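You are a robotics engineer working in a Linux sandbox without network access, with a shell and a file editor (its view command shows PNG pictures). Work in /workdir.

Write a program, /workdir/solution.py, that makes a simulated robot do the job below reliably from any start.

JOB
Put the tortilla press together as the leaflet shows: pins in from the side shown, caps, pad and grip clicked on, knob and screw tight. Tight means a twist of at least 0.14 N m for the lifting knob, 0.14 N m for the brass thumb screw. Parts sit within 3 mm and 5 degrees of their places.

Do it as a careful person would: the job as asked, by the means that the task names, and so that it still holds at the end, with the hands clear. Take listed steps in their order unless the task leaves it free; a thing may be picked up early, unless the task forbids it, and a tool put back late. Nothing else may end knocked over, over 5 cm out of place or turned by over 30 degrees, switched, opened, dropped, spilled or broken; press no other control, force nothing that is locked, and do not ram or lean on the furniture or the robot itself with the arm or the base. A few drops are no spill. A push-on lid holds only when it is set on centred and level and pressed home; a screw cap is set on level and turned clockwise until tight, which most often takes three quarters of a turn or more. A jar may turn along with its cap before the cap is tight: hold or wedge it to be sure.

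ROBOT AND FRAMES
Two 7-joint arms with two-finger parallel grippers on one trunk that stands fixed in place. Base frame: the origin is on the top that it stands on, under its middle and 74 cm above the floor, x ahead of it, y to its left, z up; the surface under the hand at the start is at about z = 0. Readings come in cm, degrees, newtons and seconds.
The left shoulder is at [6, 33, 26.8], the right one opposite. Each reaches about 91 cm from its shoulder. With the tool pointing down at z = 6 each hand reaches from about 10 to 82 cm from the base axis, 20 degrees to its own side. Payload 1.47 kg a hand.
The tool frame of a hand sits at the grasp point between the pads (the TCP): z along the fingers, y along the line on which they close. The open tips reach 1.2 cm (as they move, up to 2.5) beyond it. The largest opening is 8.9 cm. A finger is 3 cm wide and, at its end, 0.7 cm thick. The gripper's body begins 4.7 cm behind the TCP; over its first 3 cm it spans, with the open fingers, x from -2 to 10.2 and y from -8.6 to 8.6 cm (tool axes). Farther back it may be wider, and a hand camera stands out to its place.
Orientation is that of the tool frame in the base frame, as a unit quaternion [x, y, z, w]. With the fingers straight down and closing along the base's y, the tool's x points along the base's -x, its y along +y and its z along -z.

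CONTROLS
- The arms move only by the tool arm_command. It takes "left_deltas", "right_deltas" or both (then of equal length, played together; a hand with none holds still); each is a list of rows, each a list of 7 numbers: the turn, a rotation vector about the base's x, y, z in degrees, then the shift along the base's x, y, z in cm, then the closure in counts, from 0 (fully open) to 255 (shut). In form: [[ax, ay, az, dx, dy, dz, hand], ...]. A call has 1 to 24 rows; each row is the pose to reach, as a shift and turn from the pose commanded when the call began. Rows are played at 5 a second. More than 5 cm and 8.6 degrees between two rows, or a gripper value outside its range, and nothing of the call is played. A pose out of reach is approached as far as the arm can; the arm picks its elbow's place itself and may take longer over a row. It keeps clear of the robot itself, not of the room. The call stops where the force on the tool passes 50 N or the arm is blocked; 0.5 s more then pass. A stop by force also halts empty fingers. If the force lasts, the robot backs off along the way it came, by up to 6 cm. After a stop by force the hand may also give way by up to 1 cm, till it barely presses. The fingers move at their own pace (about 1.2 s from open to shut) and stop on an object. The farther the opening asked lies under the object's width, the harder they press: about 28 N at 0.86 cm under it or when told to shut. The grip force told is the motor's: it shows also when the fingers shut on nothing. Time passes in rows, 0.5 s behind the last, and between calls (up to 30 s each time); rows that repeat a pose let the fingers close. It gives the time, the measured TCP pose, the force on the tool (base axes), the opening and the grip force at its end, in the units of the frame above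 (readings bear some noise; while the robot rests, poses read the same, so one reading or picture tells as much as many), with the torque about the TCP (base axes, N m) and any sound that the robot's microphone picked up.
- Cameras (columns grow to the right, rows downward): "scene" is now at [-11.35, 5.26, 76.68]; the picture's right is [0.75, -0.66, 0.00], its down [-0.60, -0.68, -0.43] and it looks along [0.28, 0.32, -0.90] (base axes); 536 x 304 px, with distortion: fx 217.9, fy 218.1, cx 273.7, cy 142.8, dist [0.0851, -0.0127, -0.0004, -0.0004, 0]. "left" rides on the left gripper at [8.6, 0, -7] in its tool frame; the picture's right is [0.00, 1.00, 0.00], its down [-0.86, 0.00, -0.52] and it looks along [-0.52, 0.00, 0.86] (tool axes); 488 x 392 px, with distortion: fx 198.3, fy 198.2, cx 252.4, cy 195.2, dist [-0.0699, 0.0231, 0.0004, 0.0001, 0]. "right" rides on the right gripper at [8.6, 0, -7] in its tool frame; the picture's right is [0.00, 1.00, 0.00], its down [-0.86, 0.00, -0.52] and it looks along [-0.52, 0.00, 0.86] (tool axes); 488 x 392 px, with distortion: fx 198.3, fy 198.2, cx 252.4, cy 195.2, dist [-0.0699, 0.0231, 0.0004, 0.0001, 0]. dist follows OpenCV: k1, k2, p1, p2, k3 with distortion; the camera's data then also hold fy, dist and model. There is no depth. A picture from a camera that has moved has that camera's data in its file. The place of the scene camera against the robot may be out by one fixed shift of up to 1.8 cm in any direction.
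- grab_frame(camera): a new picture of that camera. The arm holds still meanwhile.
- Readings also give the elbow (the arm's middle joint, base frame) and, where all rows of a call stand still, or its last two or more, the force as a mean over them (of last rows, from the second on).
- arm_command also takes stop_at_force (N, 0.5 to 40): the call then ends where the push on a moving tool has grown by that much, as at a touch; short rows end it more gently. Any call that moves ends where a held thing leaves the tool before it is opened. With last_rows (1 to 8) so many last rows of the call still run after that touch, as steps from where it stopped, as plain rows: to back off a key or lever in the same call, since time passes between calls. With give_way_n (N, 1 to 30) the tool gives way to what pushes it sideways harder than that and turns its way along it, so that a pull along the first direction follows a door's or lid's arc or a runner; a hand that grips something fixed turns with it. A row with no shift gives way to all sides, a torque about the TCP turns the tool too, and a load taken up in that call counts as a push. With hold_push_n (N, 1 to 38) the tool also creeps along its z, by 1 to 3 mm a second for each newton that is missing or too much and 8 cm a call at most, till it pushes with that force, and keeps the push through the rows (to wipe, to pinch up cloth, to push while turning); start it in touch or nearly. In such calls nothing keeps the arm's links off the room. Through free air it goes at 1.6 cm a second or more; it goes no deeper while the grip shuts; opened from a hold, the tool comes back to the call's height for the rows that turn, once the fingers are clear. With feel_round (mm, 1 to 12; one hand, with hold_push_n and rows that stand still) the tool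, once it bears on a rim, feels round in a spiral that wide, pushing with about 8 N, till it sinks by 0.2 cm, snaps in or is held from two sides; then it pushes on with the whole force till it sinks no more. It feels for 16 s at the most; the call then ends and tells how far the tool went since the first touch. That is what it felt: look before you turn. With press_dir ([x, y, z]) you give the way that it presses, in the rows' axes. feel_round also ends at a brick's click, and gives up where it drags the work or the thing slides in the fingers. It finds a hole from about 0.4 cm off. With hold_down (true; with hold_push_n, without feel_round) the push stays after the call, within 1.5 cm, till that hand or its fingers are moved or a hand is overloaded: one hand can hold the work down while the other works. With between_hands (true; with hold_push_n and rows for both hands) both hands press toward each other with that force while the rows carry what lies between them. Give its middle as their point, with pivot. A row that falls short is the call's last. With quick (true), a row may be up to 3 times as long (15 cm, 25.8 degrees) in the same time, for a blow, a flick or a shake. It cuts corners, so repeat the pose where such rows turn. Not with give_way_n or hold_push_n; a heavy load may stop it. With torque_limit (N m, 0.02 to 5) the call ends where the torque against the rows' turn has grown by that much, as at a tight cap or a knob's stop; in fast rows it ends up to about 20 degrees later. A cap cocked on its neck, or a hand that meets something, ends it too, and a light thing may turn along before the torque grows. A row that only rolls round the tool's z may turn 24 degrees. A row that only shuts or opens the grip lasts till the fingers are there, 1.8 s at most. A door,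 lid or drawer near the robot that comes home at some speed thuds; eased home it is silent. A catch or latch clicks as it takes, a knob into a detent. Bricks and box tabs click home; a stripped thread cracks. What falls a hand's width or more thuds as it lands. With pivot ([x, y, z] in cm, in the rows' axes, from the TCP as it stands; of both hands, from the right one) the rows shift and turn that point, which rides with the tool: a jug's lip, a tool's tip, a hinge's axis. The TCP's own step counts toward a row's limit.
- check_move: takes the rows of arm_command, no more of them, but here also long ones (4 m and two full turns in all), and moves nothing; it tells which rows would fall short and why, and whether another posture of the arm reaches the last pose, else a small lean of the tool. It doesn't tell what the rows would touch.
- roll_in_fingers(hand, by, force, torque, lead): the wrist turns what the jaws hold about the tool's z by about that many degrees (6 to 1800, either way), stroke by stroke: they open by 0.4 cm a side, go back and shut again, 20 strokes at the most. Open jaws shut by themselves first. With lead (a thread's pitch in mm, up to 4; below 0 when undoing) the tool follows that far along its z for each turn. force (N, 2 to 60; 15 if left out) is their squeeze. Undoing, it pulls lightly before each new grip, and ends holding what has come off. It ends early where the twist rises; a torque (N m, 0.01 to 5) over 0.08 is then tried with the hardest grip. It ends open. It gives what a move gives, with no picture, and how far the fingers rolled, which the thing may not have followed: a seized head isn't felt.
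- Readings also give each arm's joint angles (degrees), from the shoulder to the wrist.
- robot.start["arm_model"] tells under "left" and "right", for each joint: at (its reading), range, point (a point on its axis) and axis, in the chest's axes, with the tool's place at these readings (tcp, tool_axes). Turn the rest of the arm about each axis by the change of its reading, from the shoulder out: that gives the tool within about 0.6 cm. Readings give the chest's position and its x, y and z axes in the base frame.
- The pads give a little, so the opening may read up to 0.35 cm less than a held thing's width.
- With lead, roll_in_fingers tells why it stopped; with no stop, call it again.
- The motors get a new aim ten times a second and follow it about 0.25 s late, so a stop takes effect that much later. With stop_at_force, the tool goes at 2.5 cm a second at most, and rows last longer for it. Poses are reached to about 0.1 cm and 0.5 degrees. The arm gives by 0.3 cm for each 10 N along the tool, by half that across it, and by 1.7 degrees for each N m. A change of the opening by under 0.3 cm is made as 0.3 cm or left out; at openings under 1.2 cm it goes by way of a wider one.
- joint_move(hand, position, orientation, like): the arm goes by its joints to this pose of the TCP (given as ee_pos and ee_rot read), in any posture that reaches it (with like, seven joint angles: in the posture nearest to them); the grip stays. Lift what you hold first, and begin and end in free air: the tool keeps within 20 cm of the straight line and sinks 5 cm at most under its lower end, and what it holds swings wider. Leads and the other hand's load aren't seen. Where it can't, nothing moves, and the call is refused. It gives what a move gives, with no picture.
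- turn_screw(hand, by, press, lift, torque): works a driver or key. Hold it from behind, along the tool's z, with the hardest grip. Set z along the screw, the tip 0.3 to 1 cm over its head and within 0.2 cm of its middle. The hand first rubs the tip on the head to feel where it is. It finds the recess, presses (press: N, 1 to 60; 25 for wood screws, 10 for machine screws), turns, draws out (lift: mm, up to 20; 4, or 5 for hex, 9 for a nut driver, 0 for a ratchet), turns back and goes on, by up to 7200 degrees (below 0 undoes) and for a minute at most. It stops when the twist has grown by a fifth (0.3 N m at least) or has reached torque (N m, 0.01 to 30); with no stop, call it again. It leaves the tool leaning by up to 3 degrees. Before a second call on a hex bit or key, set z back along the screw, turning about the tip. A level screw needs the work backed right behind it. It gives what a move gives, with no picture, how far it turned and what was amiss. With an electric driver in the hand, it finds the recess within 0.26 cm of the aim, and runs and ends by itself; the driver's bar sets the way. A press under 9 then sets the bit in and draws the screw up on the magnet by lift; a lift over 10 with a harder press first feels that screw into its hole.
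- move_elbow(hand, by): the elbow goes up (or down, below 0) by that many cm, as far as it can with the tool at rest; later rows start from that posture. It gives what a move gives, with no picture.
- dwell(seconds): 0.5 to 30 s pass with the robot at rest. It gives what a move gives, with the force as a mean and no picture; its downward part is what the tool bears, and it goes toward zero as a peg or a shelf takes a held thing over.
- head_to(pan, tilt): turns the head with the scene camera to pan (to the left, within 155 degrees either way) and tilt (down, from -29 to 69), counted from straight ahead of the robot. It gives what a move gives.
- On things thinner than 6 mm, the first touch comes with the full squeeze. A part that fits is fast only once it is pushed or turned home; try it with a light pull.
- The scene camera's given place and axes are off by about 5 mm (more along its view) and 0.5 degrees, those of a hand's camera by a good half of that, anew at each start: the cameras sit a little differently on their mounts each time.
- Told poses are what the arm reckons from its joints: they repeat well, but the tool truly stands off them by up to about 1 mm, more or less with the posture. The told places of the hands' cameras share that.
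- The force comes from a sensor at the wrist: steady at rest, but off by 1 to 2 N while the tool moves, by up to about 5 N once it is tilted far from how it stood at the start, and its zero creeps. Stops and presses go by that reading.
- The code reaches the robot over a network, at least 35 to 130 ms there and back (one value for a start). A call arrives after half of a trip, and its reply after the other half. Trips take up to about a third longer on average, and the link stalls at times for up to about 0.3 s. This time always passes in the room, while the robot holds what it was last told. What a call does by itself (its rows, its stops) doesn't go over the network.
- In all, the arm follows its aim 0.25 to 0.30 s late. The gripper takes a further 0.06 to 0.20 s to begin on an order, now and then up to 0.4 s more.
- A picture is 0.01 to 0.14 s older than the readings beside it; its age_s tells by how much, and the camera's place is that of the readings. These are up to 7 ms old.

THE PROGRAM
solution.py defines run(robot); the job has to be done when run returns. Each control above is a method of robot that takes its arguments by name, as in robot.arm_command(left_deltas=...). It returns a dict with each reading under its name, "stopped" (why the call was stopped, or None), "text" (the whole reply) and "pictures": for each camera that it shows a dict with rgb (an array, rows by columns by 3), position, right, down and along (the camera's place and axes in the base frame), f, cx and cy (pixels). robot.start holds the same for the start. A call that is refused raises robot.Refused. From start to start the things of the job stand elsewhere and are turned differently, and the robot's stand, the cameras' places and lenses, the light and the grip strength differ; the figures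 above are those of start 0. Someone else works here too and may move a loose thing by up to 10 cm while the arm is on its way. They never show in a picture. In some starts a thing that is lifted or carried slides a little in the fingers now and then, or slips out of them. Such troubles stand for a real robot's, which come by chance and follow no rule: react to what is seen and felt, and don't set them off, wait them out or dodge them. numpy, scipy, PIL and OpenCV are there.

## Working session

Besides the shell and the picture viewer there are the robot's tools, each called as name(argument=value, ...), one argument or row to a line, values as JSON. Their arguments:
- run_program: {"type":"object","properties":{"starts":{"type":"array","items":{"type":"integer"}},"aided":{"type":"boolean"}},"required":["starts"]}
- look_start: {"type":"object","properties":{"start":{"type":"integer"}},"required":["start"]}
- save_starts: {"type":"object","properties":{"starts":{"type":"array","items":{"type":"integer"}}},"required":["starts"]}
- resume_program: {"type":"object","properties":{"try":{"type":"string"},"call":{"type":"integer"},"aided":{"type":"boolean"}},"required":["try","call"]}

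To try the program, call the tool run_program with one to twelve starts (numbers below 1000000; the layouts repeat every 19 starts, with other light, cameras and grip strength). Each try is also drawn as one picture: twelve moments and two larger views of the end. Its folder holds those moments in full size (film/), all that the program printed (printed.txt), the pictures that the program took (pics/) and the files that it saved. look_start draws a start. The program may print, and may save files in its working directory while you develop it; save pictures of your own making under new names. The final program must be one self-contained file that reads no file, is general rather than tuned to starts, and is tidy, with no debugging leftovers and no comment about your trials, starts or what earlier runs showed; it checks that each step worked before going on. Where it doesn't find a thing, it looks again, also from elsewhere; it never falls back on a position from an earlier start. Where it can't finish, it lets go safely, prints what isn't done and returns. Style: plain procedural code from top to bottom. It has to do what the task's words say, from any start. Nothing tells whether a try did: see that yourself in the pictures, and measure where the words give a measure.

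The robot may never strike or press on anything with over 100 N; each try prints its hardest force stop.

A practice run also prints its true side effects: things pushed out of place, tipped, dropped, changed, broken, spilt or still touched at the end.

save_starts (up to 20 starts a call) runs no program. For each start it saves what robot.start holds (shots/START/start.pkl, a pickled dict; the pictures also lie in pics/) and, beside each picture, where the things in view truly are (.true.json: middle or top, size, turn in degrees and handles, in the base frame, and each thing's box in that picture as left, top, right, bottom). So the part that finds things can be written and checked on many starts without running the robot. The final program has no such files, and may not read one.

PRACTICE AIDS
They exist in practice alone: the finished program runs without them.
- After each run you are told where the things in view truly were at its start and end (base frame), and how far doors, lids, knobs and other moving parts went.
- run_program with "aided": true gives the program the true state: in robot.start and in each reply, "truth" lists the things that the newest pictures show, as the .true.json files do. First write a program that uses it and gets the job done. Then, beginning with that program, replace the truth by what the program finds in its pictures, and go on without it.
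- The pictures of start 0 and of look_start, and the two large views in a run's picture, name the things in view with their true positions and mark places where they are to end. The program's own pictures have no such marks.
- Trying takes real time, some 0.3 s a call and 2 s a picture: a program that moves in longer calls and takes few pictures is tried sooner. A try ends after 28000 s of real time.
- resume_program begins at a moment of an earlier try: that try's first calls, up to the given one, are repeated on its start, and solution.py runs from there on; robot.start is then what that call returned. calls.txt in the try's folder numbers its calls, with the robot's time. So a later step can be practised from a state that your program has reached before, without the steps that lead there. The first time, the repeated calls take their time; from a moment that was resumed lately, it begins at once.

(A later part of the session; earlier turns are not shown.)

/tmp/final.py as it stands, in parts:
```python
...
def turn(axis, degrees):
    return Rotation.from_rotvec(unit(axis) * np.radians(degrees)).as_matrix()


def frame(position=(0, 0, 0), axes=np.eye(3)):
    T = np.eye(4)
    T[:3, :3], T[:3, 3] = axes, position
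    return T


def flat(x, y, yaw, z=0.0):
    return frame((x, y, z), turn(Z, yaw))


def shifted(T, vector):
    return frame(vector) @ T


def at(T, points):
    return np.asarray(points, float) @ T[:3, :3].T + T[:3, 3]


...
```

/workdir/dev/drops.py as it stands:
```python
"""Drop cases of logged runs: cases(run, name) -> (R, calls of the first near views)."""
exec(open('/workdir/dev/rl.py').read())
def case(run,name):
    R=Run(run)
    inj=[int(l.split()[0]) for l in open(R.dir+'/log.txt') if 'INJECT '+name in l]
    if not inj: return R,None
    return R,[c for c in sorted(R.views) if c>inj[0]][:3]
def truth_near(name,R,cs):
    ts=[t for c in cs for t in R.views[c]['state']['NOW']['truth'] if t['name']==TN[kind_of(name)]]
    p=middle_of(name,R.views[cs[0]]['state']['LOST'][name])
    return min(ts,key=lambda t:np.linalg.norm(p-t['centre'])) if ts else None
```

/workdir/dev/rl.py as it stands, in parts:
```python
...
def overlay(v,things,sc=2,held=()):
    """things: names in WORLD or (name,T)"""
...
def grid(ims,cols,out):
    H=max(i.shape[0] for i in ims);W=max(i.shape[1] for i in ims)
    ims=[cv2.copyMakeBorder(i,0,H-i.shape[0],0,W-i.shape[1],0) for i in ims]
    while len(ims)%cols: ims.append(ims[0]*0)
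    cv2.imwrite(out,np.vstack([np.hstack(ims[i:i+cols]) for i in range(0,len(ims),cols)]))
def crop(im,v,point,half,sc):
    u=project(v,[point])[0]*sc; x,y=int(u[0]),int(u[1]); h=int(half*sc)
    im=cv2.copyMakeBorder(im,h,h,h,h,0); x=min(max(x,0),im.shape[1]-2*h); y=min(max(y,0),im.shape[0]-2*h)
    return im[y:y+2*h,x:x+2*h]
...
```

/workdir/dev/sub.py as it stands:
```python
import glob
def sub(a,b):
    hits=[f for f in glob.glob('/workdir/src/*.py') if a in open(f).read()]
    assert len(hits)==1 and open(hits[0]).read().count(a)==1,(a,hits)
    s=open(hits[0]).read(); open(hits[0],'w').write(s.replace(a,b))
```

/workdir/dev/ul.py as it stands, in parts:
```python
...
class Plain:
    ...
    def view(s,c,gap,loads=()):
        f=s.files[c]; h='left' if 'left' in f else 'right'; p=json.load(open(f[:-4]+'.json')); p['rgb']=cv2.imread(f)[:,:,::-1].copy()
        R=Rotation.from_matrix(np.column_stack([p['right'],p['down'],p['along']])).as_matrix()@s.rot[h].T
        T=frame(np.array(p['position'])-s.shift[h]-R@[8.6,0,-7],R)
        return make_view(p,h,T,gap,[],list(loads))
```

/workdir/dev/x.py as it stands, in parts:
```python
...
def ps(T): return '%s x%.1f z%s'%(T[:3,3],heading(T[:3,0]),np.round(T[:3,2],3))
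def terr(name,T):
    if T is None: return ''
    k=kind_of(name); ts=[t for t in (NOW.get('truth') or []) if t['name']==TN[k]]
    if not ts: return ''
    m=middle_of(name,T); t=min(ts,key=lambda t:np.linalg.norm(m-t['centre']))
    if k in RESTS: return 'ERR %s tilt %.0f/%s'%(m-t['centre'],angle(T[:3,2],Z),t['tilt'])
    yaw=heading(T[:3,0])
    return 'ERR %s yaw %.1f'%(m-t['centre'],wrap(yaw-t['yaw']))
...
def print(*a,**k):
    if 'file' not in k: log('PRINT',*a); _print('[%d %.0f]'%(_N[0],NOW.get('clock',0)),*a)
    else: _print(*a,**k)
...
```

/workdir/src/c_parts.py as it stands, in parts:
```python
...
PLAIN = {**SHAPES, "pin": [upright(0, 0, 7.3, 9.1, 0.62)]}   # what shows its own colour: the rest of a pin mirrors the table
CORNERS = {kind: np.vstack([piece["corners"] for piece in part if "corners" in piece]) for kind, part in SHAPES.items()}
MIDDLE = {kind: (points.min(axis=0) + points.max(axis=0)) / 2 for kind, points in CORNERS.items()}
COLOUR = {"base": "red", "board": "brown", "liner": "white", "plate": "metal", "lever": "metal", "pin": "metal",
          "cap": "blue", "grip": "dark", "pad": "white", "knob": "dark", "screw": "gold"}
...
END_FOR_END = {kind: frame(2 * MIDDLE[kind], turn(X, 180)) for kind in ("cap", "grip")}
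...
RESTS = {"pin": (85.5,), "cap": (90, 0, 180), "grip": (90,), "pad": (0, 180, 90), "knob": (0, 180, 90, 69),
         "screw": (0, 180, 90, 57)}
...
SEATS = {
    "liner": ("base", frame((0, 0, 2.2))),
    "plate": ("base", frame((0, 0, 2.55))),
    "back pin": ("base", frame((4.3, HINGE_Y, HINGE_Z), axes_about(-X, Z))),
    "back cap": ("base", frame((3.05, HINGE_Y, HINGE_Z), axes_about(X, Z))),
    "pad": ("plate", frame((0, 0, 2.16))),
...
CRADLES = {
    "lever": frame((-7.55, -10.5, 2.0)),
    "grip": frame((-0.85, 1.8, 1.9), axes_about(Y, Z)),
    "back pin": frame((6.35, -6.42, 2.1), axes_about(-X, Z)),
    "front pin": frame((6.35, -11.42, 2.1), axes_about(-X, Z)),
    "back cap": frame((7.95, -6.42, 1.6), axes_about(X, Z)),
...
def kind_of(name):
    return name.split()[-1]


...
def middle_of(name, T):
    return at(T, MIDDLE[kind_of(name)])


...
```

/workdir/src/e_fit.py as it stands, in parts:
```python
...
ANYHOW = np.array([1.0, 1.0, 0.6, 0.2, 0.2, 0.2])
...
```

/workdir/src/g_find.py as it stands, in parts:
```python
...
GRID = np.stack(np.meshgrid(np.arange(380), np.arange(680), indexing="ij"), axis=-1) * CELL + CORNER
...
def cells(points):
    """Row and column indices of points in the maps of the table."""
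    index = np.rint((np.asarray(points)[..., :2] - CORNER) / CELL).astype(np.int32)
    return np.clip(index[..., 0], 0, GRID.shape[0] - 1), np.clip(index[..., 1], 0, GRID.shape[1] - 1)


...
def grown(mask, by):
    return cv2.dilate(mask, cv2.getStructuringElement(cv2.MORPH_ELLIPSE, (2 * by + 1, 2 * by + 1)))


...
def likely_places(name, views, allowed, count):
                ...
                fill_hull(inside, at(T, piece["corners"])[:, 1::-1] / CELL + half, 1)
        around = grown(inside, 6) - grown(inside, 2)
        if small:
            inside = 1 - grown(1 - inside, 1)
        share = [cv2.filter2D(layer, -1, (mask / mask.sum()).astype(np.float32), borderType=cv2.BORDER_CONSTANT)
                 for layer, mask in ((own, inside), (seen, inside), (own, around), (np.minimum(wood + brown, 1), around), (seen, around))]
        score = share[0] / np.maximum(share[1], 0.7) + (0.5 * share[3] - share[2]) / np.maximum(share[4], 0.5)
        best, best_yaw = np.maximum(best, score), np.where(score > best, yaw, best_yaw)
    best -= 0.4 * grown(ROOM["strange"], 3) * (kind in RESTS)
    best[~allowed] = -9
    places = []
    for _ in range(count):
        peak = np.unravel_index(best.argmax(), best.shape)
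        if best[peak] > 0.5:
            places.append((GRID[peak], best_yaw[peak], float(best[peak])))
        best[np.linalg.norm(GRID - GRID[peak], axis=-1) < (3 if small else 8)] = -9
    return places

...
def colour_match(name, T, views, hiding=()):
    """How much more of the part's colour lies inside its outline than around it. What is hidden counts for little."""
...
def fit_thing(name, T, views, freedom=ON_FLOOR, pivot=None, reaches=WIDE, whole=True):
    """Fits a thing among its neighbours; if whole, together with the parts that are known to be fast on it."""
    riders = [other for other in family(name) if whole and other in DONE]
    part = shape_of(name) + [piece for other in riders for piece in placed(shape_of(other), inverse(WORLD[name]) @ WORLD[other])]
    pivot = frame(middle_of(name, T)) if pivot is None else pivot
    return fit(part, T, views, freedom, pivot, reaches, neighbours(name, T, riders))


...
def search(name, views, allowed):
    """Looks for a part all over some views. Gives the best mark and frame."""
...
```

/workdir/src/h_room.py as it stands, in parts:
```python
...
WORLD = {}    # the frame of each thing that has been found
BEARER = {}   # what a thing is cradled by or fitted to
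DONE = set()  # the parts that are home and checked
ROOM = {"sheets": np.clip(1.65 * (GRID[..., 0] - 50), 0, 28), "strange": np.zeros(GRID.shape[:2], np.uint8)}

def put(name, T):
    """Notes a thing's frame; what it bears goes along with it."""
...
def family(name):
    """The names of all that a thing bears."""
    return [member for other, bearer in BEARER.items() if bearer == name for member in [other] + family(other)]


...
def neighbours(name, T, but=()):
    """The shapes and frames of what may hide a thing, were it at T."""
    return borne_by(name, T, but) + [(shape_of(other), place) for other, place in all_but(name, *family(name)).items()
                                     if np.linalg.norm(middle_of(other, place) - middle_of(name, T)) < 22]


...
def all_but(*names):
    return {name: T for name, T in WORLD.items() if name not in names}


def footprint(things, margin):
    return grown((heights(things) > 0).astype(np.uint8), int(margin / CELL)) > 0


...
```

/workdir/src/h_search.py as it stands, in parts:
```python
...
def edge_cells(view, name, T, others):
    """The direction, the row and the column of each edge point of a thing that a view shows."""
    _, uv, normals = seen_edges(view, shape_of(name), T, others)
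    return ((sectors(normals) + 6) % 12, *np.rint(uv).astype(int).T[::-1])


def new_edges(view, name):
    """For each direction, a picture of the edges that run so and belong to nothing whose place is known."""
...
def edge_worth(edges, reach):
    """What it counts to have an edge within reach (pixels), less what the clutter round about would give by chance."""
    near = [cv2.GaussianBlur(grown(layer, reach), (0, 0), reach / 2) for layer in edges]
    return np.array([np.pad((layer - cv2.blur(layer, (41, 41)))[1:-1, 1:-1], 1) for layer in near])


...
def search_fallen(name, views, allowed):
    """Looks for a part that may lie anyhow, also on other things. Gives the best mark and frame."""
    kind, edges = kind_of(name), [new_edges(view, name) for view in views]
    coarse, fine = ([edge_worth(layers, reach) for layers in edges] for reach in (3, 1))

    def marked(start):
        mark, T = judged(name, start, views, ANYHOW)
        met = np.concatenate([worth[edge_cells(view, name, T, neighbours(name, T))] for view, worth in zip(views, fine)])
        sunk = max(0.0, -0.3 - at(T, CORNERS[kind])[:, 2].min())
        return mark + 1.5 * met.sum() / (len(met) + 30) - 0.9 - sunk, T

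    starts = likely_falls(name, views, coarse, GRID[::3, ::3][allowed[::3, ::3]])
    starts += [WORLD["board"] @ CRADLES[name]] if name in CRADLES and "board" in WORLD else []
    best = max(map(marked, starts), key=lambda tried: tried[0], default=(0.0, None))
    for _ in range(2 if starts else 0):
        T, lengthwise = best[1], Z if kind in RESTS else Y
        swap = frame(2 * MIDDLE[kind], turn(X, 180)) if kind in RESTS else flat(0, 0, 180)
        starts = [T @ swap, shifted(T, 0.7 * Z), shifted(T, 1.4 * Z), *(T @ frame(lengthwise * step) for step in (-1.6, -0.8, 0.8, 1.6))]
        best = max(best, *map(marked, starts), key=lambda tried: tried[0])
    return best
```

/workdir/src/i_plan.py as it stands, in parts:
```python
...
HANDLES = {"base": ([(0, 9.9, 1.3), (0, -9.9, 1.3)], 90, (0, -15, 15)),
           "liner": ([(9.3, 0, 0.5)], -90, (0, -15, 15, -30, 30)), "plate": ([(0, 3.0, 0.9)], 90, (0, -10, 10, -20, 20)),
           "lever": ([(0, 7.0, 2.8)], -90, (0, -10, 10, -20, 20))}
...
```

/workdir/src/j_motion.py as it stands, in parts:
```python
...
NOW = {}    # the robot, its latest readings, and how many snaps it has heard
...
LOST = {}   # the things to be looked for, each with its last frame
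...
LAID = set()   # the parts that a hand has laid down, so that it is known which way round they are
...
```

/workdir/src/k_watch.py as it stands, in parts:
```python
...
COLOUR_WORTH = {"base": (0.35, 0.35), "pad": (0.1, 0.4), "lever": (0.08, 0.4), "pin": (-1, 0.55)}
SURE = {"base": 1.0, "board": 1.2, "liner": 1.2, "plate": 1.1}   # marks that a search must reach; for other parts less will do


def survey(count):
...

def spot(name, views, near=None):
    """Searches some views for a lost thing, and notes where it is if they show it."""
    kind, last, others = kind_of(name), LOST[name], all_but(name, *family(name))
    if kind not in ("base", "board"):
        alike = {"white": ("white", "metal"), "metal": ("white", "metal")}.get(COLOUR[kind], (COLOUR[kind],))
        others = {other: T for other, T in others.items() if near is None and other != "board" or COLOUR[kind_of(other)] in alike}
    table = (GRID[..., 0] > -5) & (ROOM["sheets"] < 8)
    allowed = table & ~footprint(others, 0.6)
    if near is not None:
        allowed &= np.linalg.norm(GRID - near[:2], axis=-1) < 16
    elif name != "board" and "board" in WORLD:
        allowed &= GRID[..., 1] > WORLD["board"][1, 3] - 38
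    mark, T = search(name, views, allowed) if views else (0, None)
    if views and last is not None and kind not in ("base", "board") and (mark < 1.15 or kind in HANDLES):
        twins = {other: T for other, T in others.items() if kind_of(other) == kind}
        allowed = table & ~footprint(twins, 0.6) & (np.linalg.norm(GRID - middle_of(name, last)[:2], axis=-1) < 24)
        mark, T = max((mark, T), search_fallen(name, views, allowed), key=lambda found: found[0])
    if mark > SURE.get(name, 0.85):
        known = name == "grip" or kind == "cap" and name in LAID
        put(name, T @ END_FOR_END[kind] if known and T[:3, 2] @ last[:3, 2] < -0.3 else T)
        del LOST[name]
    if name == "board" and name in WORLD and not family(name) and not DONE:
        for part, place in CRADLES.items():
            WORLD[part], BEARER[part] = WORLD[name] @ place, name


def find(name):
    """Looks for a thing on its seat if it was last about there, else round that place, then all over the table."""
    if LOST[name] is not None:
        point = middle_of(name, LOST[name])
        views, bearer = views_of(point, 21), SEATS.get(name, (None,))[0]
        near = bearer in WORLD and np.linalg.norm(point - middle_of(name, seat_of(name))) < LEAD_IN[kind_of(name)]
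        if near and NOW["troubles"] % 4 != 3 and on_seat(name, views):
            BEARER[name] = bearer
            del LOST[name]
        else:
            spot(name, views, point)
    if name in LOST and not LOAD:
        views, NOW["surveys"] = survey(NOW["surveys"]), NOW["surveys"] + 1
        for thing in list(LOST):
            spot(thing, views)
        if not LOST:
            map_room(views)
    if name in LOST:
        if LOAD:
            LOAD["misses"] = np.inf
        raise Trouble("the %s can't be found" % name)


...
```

```bash
cd /workdir && python3 - <<'E'
import sys; sys.path.insert(0,'dev')
from sub import sub
s=open('src/k_watch.py').read()
a=s.index('def spot('); b=s.index('def find(')
s=s[:a]+'''def spot(name, views, near=None):
    """Searches some views for a lost thing, and notes where it is if they show it. The more tries have failed, the less will do."""
    kind, last, others = kind_of(name), LOST[name], all_but(name, *family(name))
    loose = kind not in ("base", "board")
    if loose:
        alike = {"white": ("white", "metal"), "metal": ("white", "metal")}.get(COLOUR[kind], (COLOUR[kind],))
        others = {other: T for other, T in others.items() if near is None and other != "board" or COLOUR[kind_of(other)] in alike}
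    table = WITHIN_REACH & (ROOM["sheets"] < 8)
    allowed = table & ~footprint(others, 0.6)
    if near is not None:
        allowed &= np.linalg.norm(GRID - near[:2], axis=-1) < 16
    elif name != "board" and "board" in WORLD:
        allowed &= GRID[..., 1] > WORLD["board"][1, 3] - 38
    mark, T = search(name, views, allowed) if views and kind != "pin" else (0.0, None)
    if views and loose and last is not None and (mark < 1.15 or kind in HANDLES):
        twins = {other: T for other, T in others.items() if kind_of(other) == kind}
        allowed = table & ~footprint(twins, 0.6) & (np.linalg.norm(GRID - middle_of(name, last)[:2], axis=-1) < (30 if near is None else 22))
        mark, T = max((mark, T), search_fallen(name, views, allowed), key=lambda found: found[0])
    if mark > SURE.get(name, 0.85) - 0.06 * loose * np.clip(NOW["troubles"] - 1, 0, 7):
        known = name == "grip" or kind == "cap" and name in LAID
        put(name, T @ END_FOR_END[kind] if known and T[:3, 2] @ last[:3, 2] < -0.3 else T)
        del LOST[name]
    if name == "board" and name in WORLD and not family(name) and not DONE:
        for part, place in CRADLES.items():
            WORLD[part], BEARER[part] = WORLD[name] @ place, name


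'''+s[b:]
s=s.replace('''for other parts less will do
''','''for other parts less will do
WITHIN_REACH = (GRID[..., 0] > -5) & (np.linalg.norm(GRID, axis=-1) > 6.5) & (np.hypot(GRID[..., 0] - 4, abs(GRID[..., 1]) - 33) > 9.5)
''')
open('src/k_watch.py','w').write(s)
sub('''    best -= 0.4 * grown(ROOM["strange"], 3) * (kind in RESTS)
''','''    best -= 0.4 * ~ROOM["bare"] * (kind in RESTS)
''')
sub('''"strange": np.zeros(GRID.shape[:2], np.uint8)}''','''"strange": np.zeros(GRID.shape[:2], np.uint8),
        "bare": np.ones(GRID.shape[:2], bool)}''')
sub('''        swap = frame(2 * MIDDLE[kind], turn(X, 180)) if kind in RESTS else flat(0, 0, 180)
        starts = [T @ swap, shifted(T, 0.7 * Z), shifted(T, 1.4 * Z), *(T @ frame(lengthwise * step) for step in (-1.6, -0.8, 0.8, 1.6))]
''','''        starts = [shifted(T, 0.7 * Z), shifted(T, 1.4 * Z), *(T @ frame(lengthwise * step) for step in (-1.6, -0.8, 0.8, 1.6))]
        for centre in (MIDDLE[kind], PLAIN[kind][0]["corners"].mean(axis=0)):
            starts.append(frame(2 * at(T, centre) * [1, 1, 0], turn(Z, 180)) @ T)
''')
E
grep -n "def rod" -A12 src/b_shapes.py | head -16; cat > dev/t_room.py <<'E'
exec(open('/workdir/dev/drops.py').read())
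ims=[]
for s,name in ((13,'screw'),(16,'screw'),(21,'back cap'),(20,'front pin'),(25,'pad'),(14,'knob')):
    R,cs=case('064_start%d'%s,name); t=truth_near(name,R,cs); R.view(cs[0])
    im=np.dstack([ROOM['bare']*120,footprint(WORLD,0)*120+ROOM['bare']*100,ROOM['strange']*200]).astype(np.uint8)
    r,c=cells(t['centre']); cv2.circle(im,(int(c),int(r)),4,(255,255,255),-1); ims.append(im[::-1,::-1].copy())
grid(ims,2,'v/a.png')
E
python3 dev/t_room.py
```

```text
42:def rod(a, b, ra, rb=None, ends=(True, True)):
43-    a, b, rb = np.array(a, float), np.array(b, float), ra if rb is None else rb
44-    u, v, w = axes_about(b - a).T
45-    sides = 32 if ra > 3 else 16
46-    t = np.linspace(0, 2 * np.pi, sides, endpoint=False)[:, None]
47-    out = np.cos(t) * u + np.sin(t) * v
48-    normals = unit(out + w * (ra - rb) / np.linalg.norm(b - a))
49-    planes = np.c_[normals, np.sum(normals * (a + out * ra * np.cos(np.pi / sides)), axis=1)]
50-    planes = np.vstack([planes, [*w, w @ b], [*-w, -w @ a]])
51-    rims = [ring(c, w, r) for c, r, wanted in zip((a, b), (ra, rb), ends) if wanted]
52-    return joined(rims, planes=planes, corners=np.vstack([a + ra * out, b + rb * out]), round=(a, b, ra, rb))
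53-
54-
```

View /workdir/v/a.png

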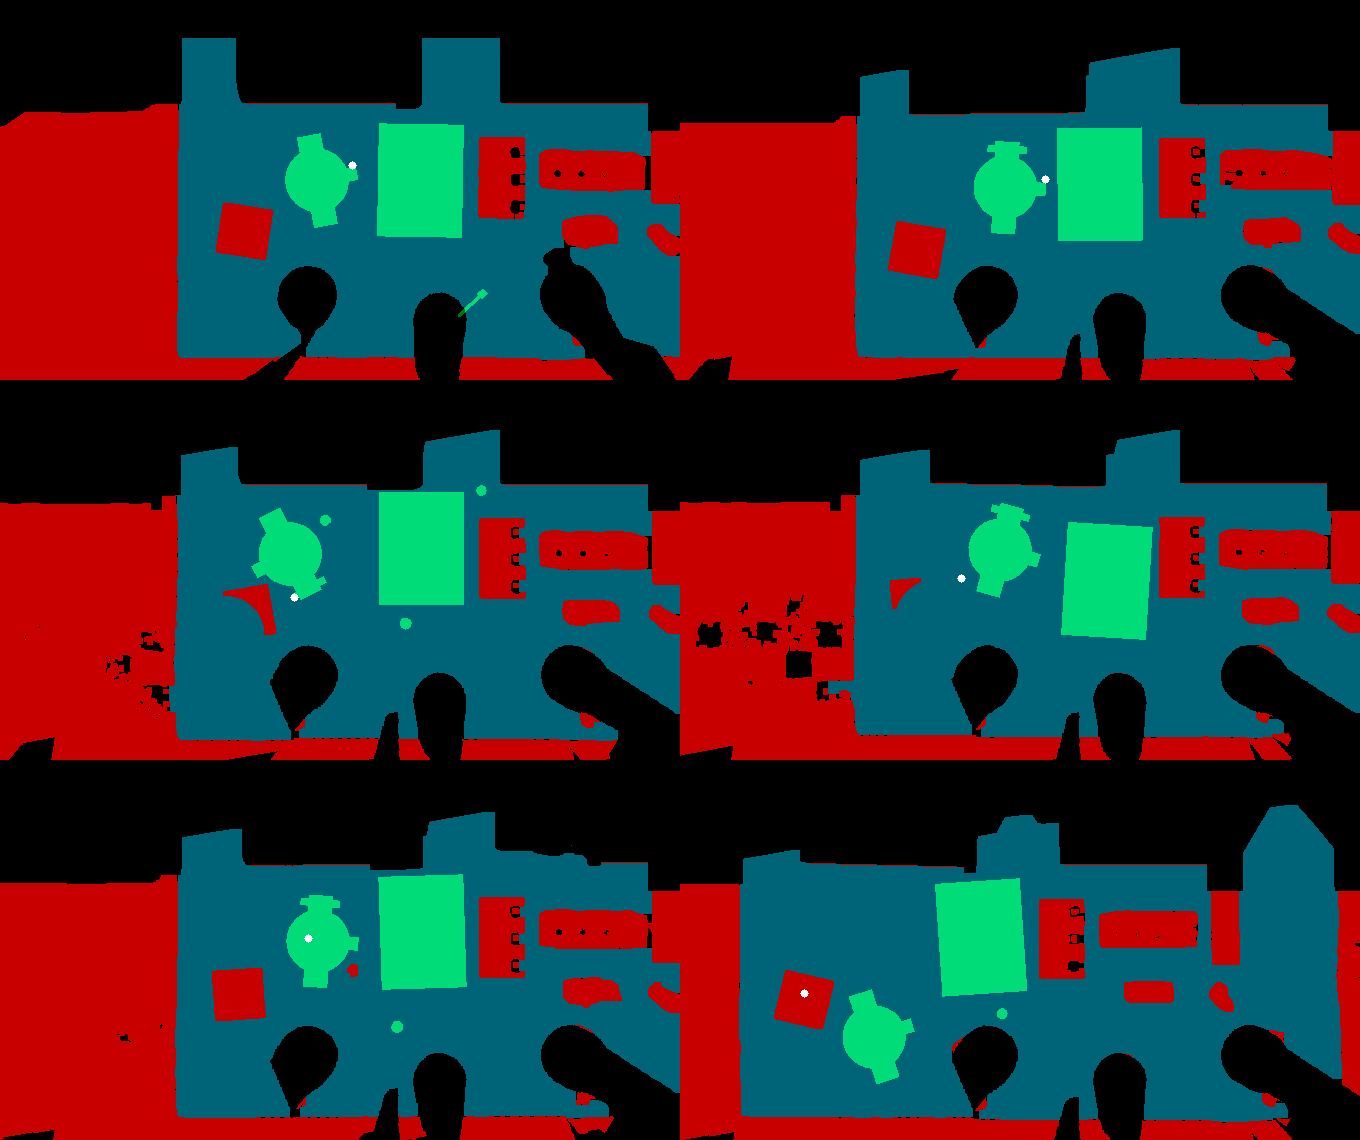

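```bash
cd /workdir && python3 - <<'E'
import sys; sys.path.insert(0,'dev')
from sub import sub
sub('''        T, lengthwise = best[1], Z if kind in RESTS else Y
''','''        T = best[1]
        lengthwise, half_turn = (Z, turn(Z, 180)) if kind in RESTS else (Y, turn(T[:3, 2], 180))
''')
sub('''        for centre in (MIDDLE[kind], PLAIN[kind][0]["corners"].mean(axis=0)):
            starts.append(frame(2 * at(T, centre) * [1, 1, 0], turn(Z, 180)) @ T)
''','''        for centre in at(T, [MIDDLE[kind], PLAIN[kind][0]["corners"].mean(axis=0)]):
            starts.append(frame(centre - half_turn @ centre, half_turn) @ T)
''')
sub('''0.4 * ~ROOM["bare"] * (kind in RESTS)''','''0.4 * (kind in RESTS) * (~ROOM["bare"] & (ROOM["sheets"] == 0))''')
E
cat > dev/t_all.py <<'E'
exec(open('/workdir/dev/t_fall2.py').read().split("BAD=")[0])
def two(a):
    s,name=a; run='064_start%d'%s
    R,cs=case(run,name)
    if not cs: return None
    t=truth_near(name,R,cs); vs=[R.view(c) for c in cs]; NOW['truth']=[t] if t else []
    near=middle_of(name,LOST[name]); rec={}
    global search,search_fallen
    s0,f0=search,search_fallen
    def s1(*a): rec['c']=s0(*a); return rec['c']
    def f1(*a): rec['e']=f0(*a); return rec['e']
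    search,search_fallen=s1,f1
    spot(name,vs,near); search,search_fallen=s0,f0
    k=max(rec,key=lambda k:rec[k][0]); m,T=rec[k]
    e=np.linalg.norm(middle_of(name,T)-t['centre']) if T is not None and t else -1
    return name,'%d:%s%.2f%s'%(s,k,m,'' if 0<=e<0.35 else '(err %.1f)'%e)
if __name__=='__main__':
  out={}
  with Pool(2) as p:
    for r in p.imap(two,[(s,n) for n in SEATS if kind_of(n) in sys.argv[1:] for s in (12,13,14,15,16,17,18,19,20,21,23,25)]):
        if r: out.setdefault(r[0],[]).append(r[1])
  for n in out: print(n,' '.join(out[n]))
E
time OMP_NUM_THREADS=1 python3 dev/t_all.py liner plate pin cap pad knob screw lever grip 2>&1 | cut -c1-300
```

```text
Still running in the background as job /tmp/bash_jobs.1000/d598f8b33b44 (pid 18759).
```

```bash
cat /tmp/bash_jobs.1000/d598f8b33b44/stdout; tail -4 /tmp/bash_jobs.1000/d598f8b33b44/stderr
```

```text
liner 12:e2.12 13:e1.70 14:e1.86 15:e2.08 16:e2.09 17:e1.78 18:e2.03 19:e2.10 20:e1.85 21:e2.01 23:e2.08 25:e1.71
plate 12:e0.53(err 1.8) 13:e0.38(err 2.7) 14:e1.64 15:e1.68 16:e1.73 17:e1.30 18:e1.89 19:e1.52 20:e1.29 21:e1.21 23:e1.73 25:e1.53
back pin 12:e1.56 13:e0.13(err 23.6) 14:e0.14(err 33.2) 16:e1.39 17:e0.93 18:e0.42(err 26.6) 19:e0.96(err 1.4) 20:e1.25 21:e1.20(err 0.4) 23:e1.47 25:e1.27
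back cap 12:c1.44(err 6.5) 16:c1.76 17:c1.67 18:e1.90 19:e0.04(err 6.7) 20:c1.73 21:c0.42 23:e1.98 25:c2.02
pad 12:e0.92 13:c1.65 14:c1.16 16:c2.02 17:c1.82 18:c1.94 19:c2.03 20:c1.58 21:c1.51 23:c2.03 25:e0.91
knob 12:c1.59 13:c0.07(err 17.1) 14:e0.62 16:c1.55 17:c1.12(err 0.5) 18:e1.19(err 1.0) 19:c0.66(err 0.6) 20:c1.46 21:c1.45 23:c1.52 25:c1.31
screw 12:c0.79(err 0.5) 13:c0.68 14:c0.15(err 0.8) 16:c0.77 17:c1.32 18:c1.71 19:c1.41(err 0.5) 20:c1.49 21:e0.91(err 1.1) 23:c1.76 25:e1.29(err 1.3)
lever 12:e1.01 13:e1.15 14:e1.20 16:e0.63 17:e0.06(err 2.3) 18:e0.51(err 0.9) 19:e0.77 20:e1.03 21:e0.26(err 0.6) 23:e1.02 25:e1.13
front pin 14:e0.96(err 10.8) 16:e1.49 20:e0.67(err 7.0) 23:e1.21
front cap 14:e0.58(err 30.1) 16:c1.20 23:c1.90
grip 14:c1.64 16:c1.66 20:e1.32 23:e1.49
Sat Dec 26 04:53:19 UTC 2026

real	10m35.733s
user	20m13.499s
sys	0m23.620s
```

```bash
cd /workdir && cat > dev/t_p20.py <<'E'
exec(open('/workdir/dev/drops.py').read())
name='front pin'
R,cs=case('064_start20',name); t=truth_near(name,R,cs); vs=[R.view(c) for c in cs]; NOW['truth']=[t]
near=middle_of(name,LOST[name]); allowed=np.linalg.norm(GRID-near[:2],axis=-1)<22
m,T=search_fallen(name,vs,allowed); print(m,ps(T),t)
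m2,T2=search(name,vs,np.linalg.norm(GRID-near[:2],axis=-1)<6)
fine=[edge_worth(new_edges(v,name),1) for v in vs]
for S in (T,T2):
    S,share=fit_thing(name,S,vs,ANYHOW)
    met=np.concatenate([w[edge_cells(v,name,S,neighbours(name,S))] for v,w in zip(vs,fine)])
    print(terr(name,S),'share %.2f col %.2f edge %.2f n %d'%(share,colour_match(name,S,vs),met.sum()/(len(met)+30),len(met)),at(S,CORNERS['pin'])[:,2].min())
ims=[crop(overlay(v,[(name,S)],3),v,t['centre'],60,3) for S in (T,T2) for v in vs]
grid(ims,3,'v/a.png')
E
python3 dev/t_p20.py
```

```text
0.66695344 [29.96 50.97 -0.05] x-79.7 z[ 0.16 -0.98  0.08] {'name': 'hinge pin', 'centre': [30.2, 39.5, 0.6], 'size': [1.6, 1.6, 9.1], 'yaw': 155.0, 'tilt': 94, 'foot_top_z': [-0.8, 2.1]}
ERR [ 0.48  6.98 -0.34] tilt 85/94 share 0.40 col 0.66 edge 0.32 n 418 -0.37680453529033886
ERR [ 0.04 -0.03 -0.  ] tilt 84/94 share 0.47 col 0.37 edge 0.34 n 409 -0.08647736368520131
```

View /workdir/v/a.png

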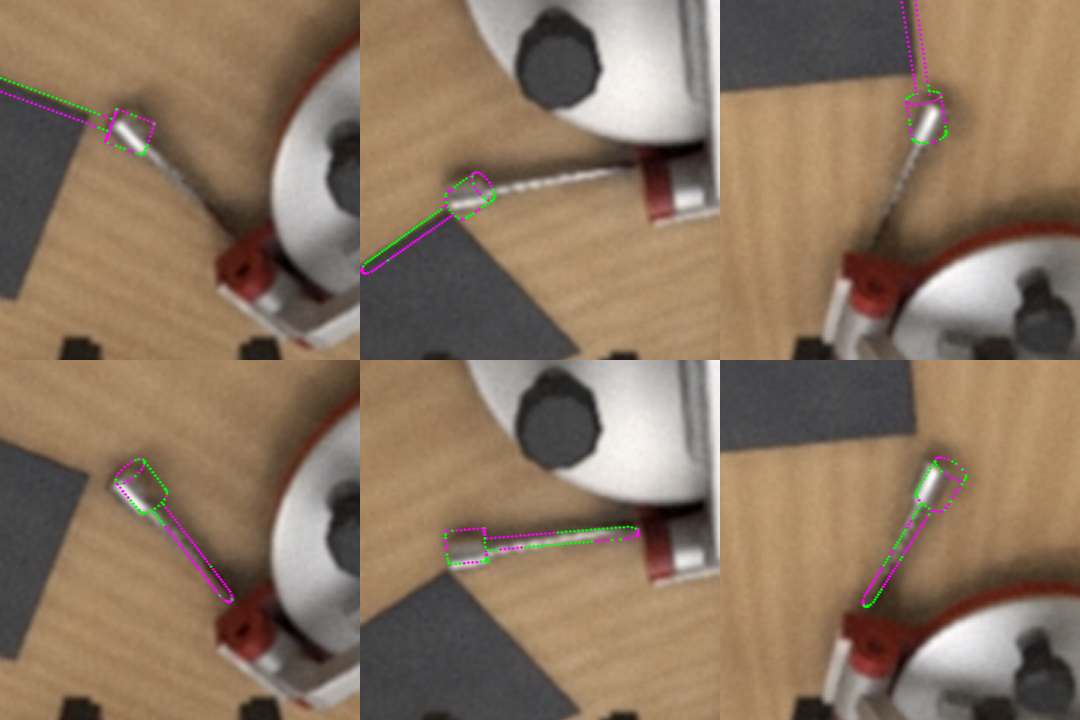

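```bash
cd /workdir && cp -r src old/src_065 && cat src/[a-y]_*.py > solution.py && python3 -c "import ast;ast.parse(open('solution.py').read())" && grep -n "truth\|open(\|pickle" solution.py | grep -v "seat_is_open"; python3 -m pyflakes solution.py 2>/dev/null | head; md5sum solution.py; wc solution.py; cp solution.py old/solution_065.py
```

```text
d8d5b927922a6be24cd86623625ef741  solution.py
  2147  14764 110291 solution.py
```

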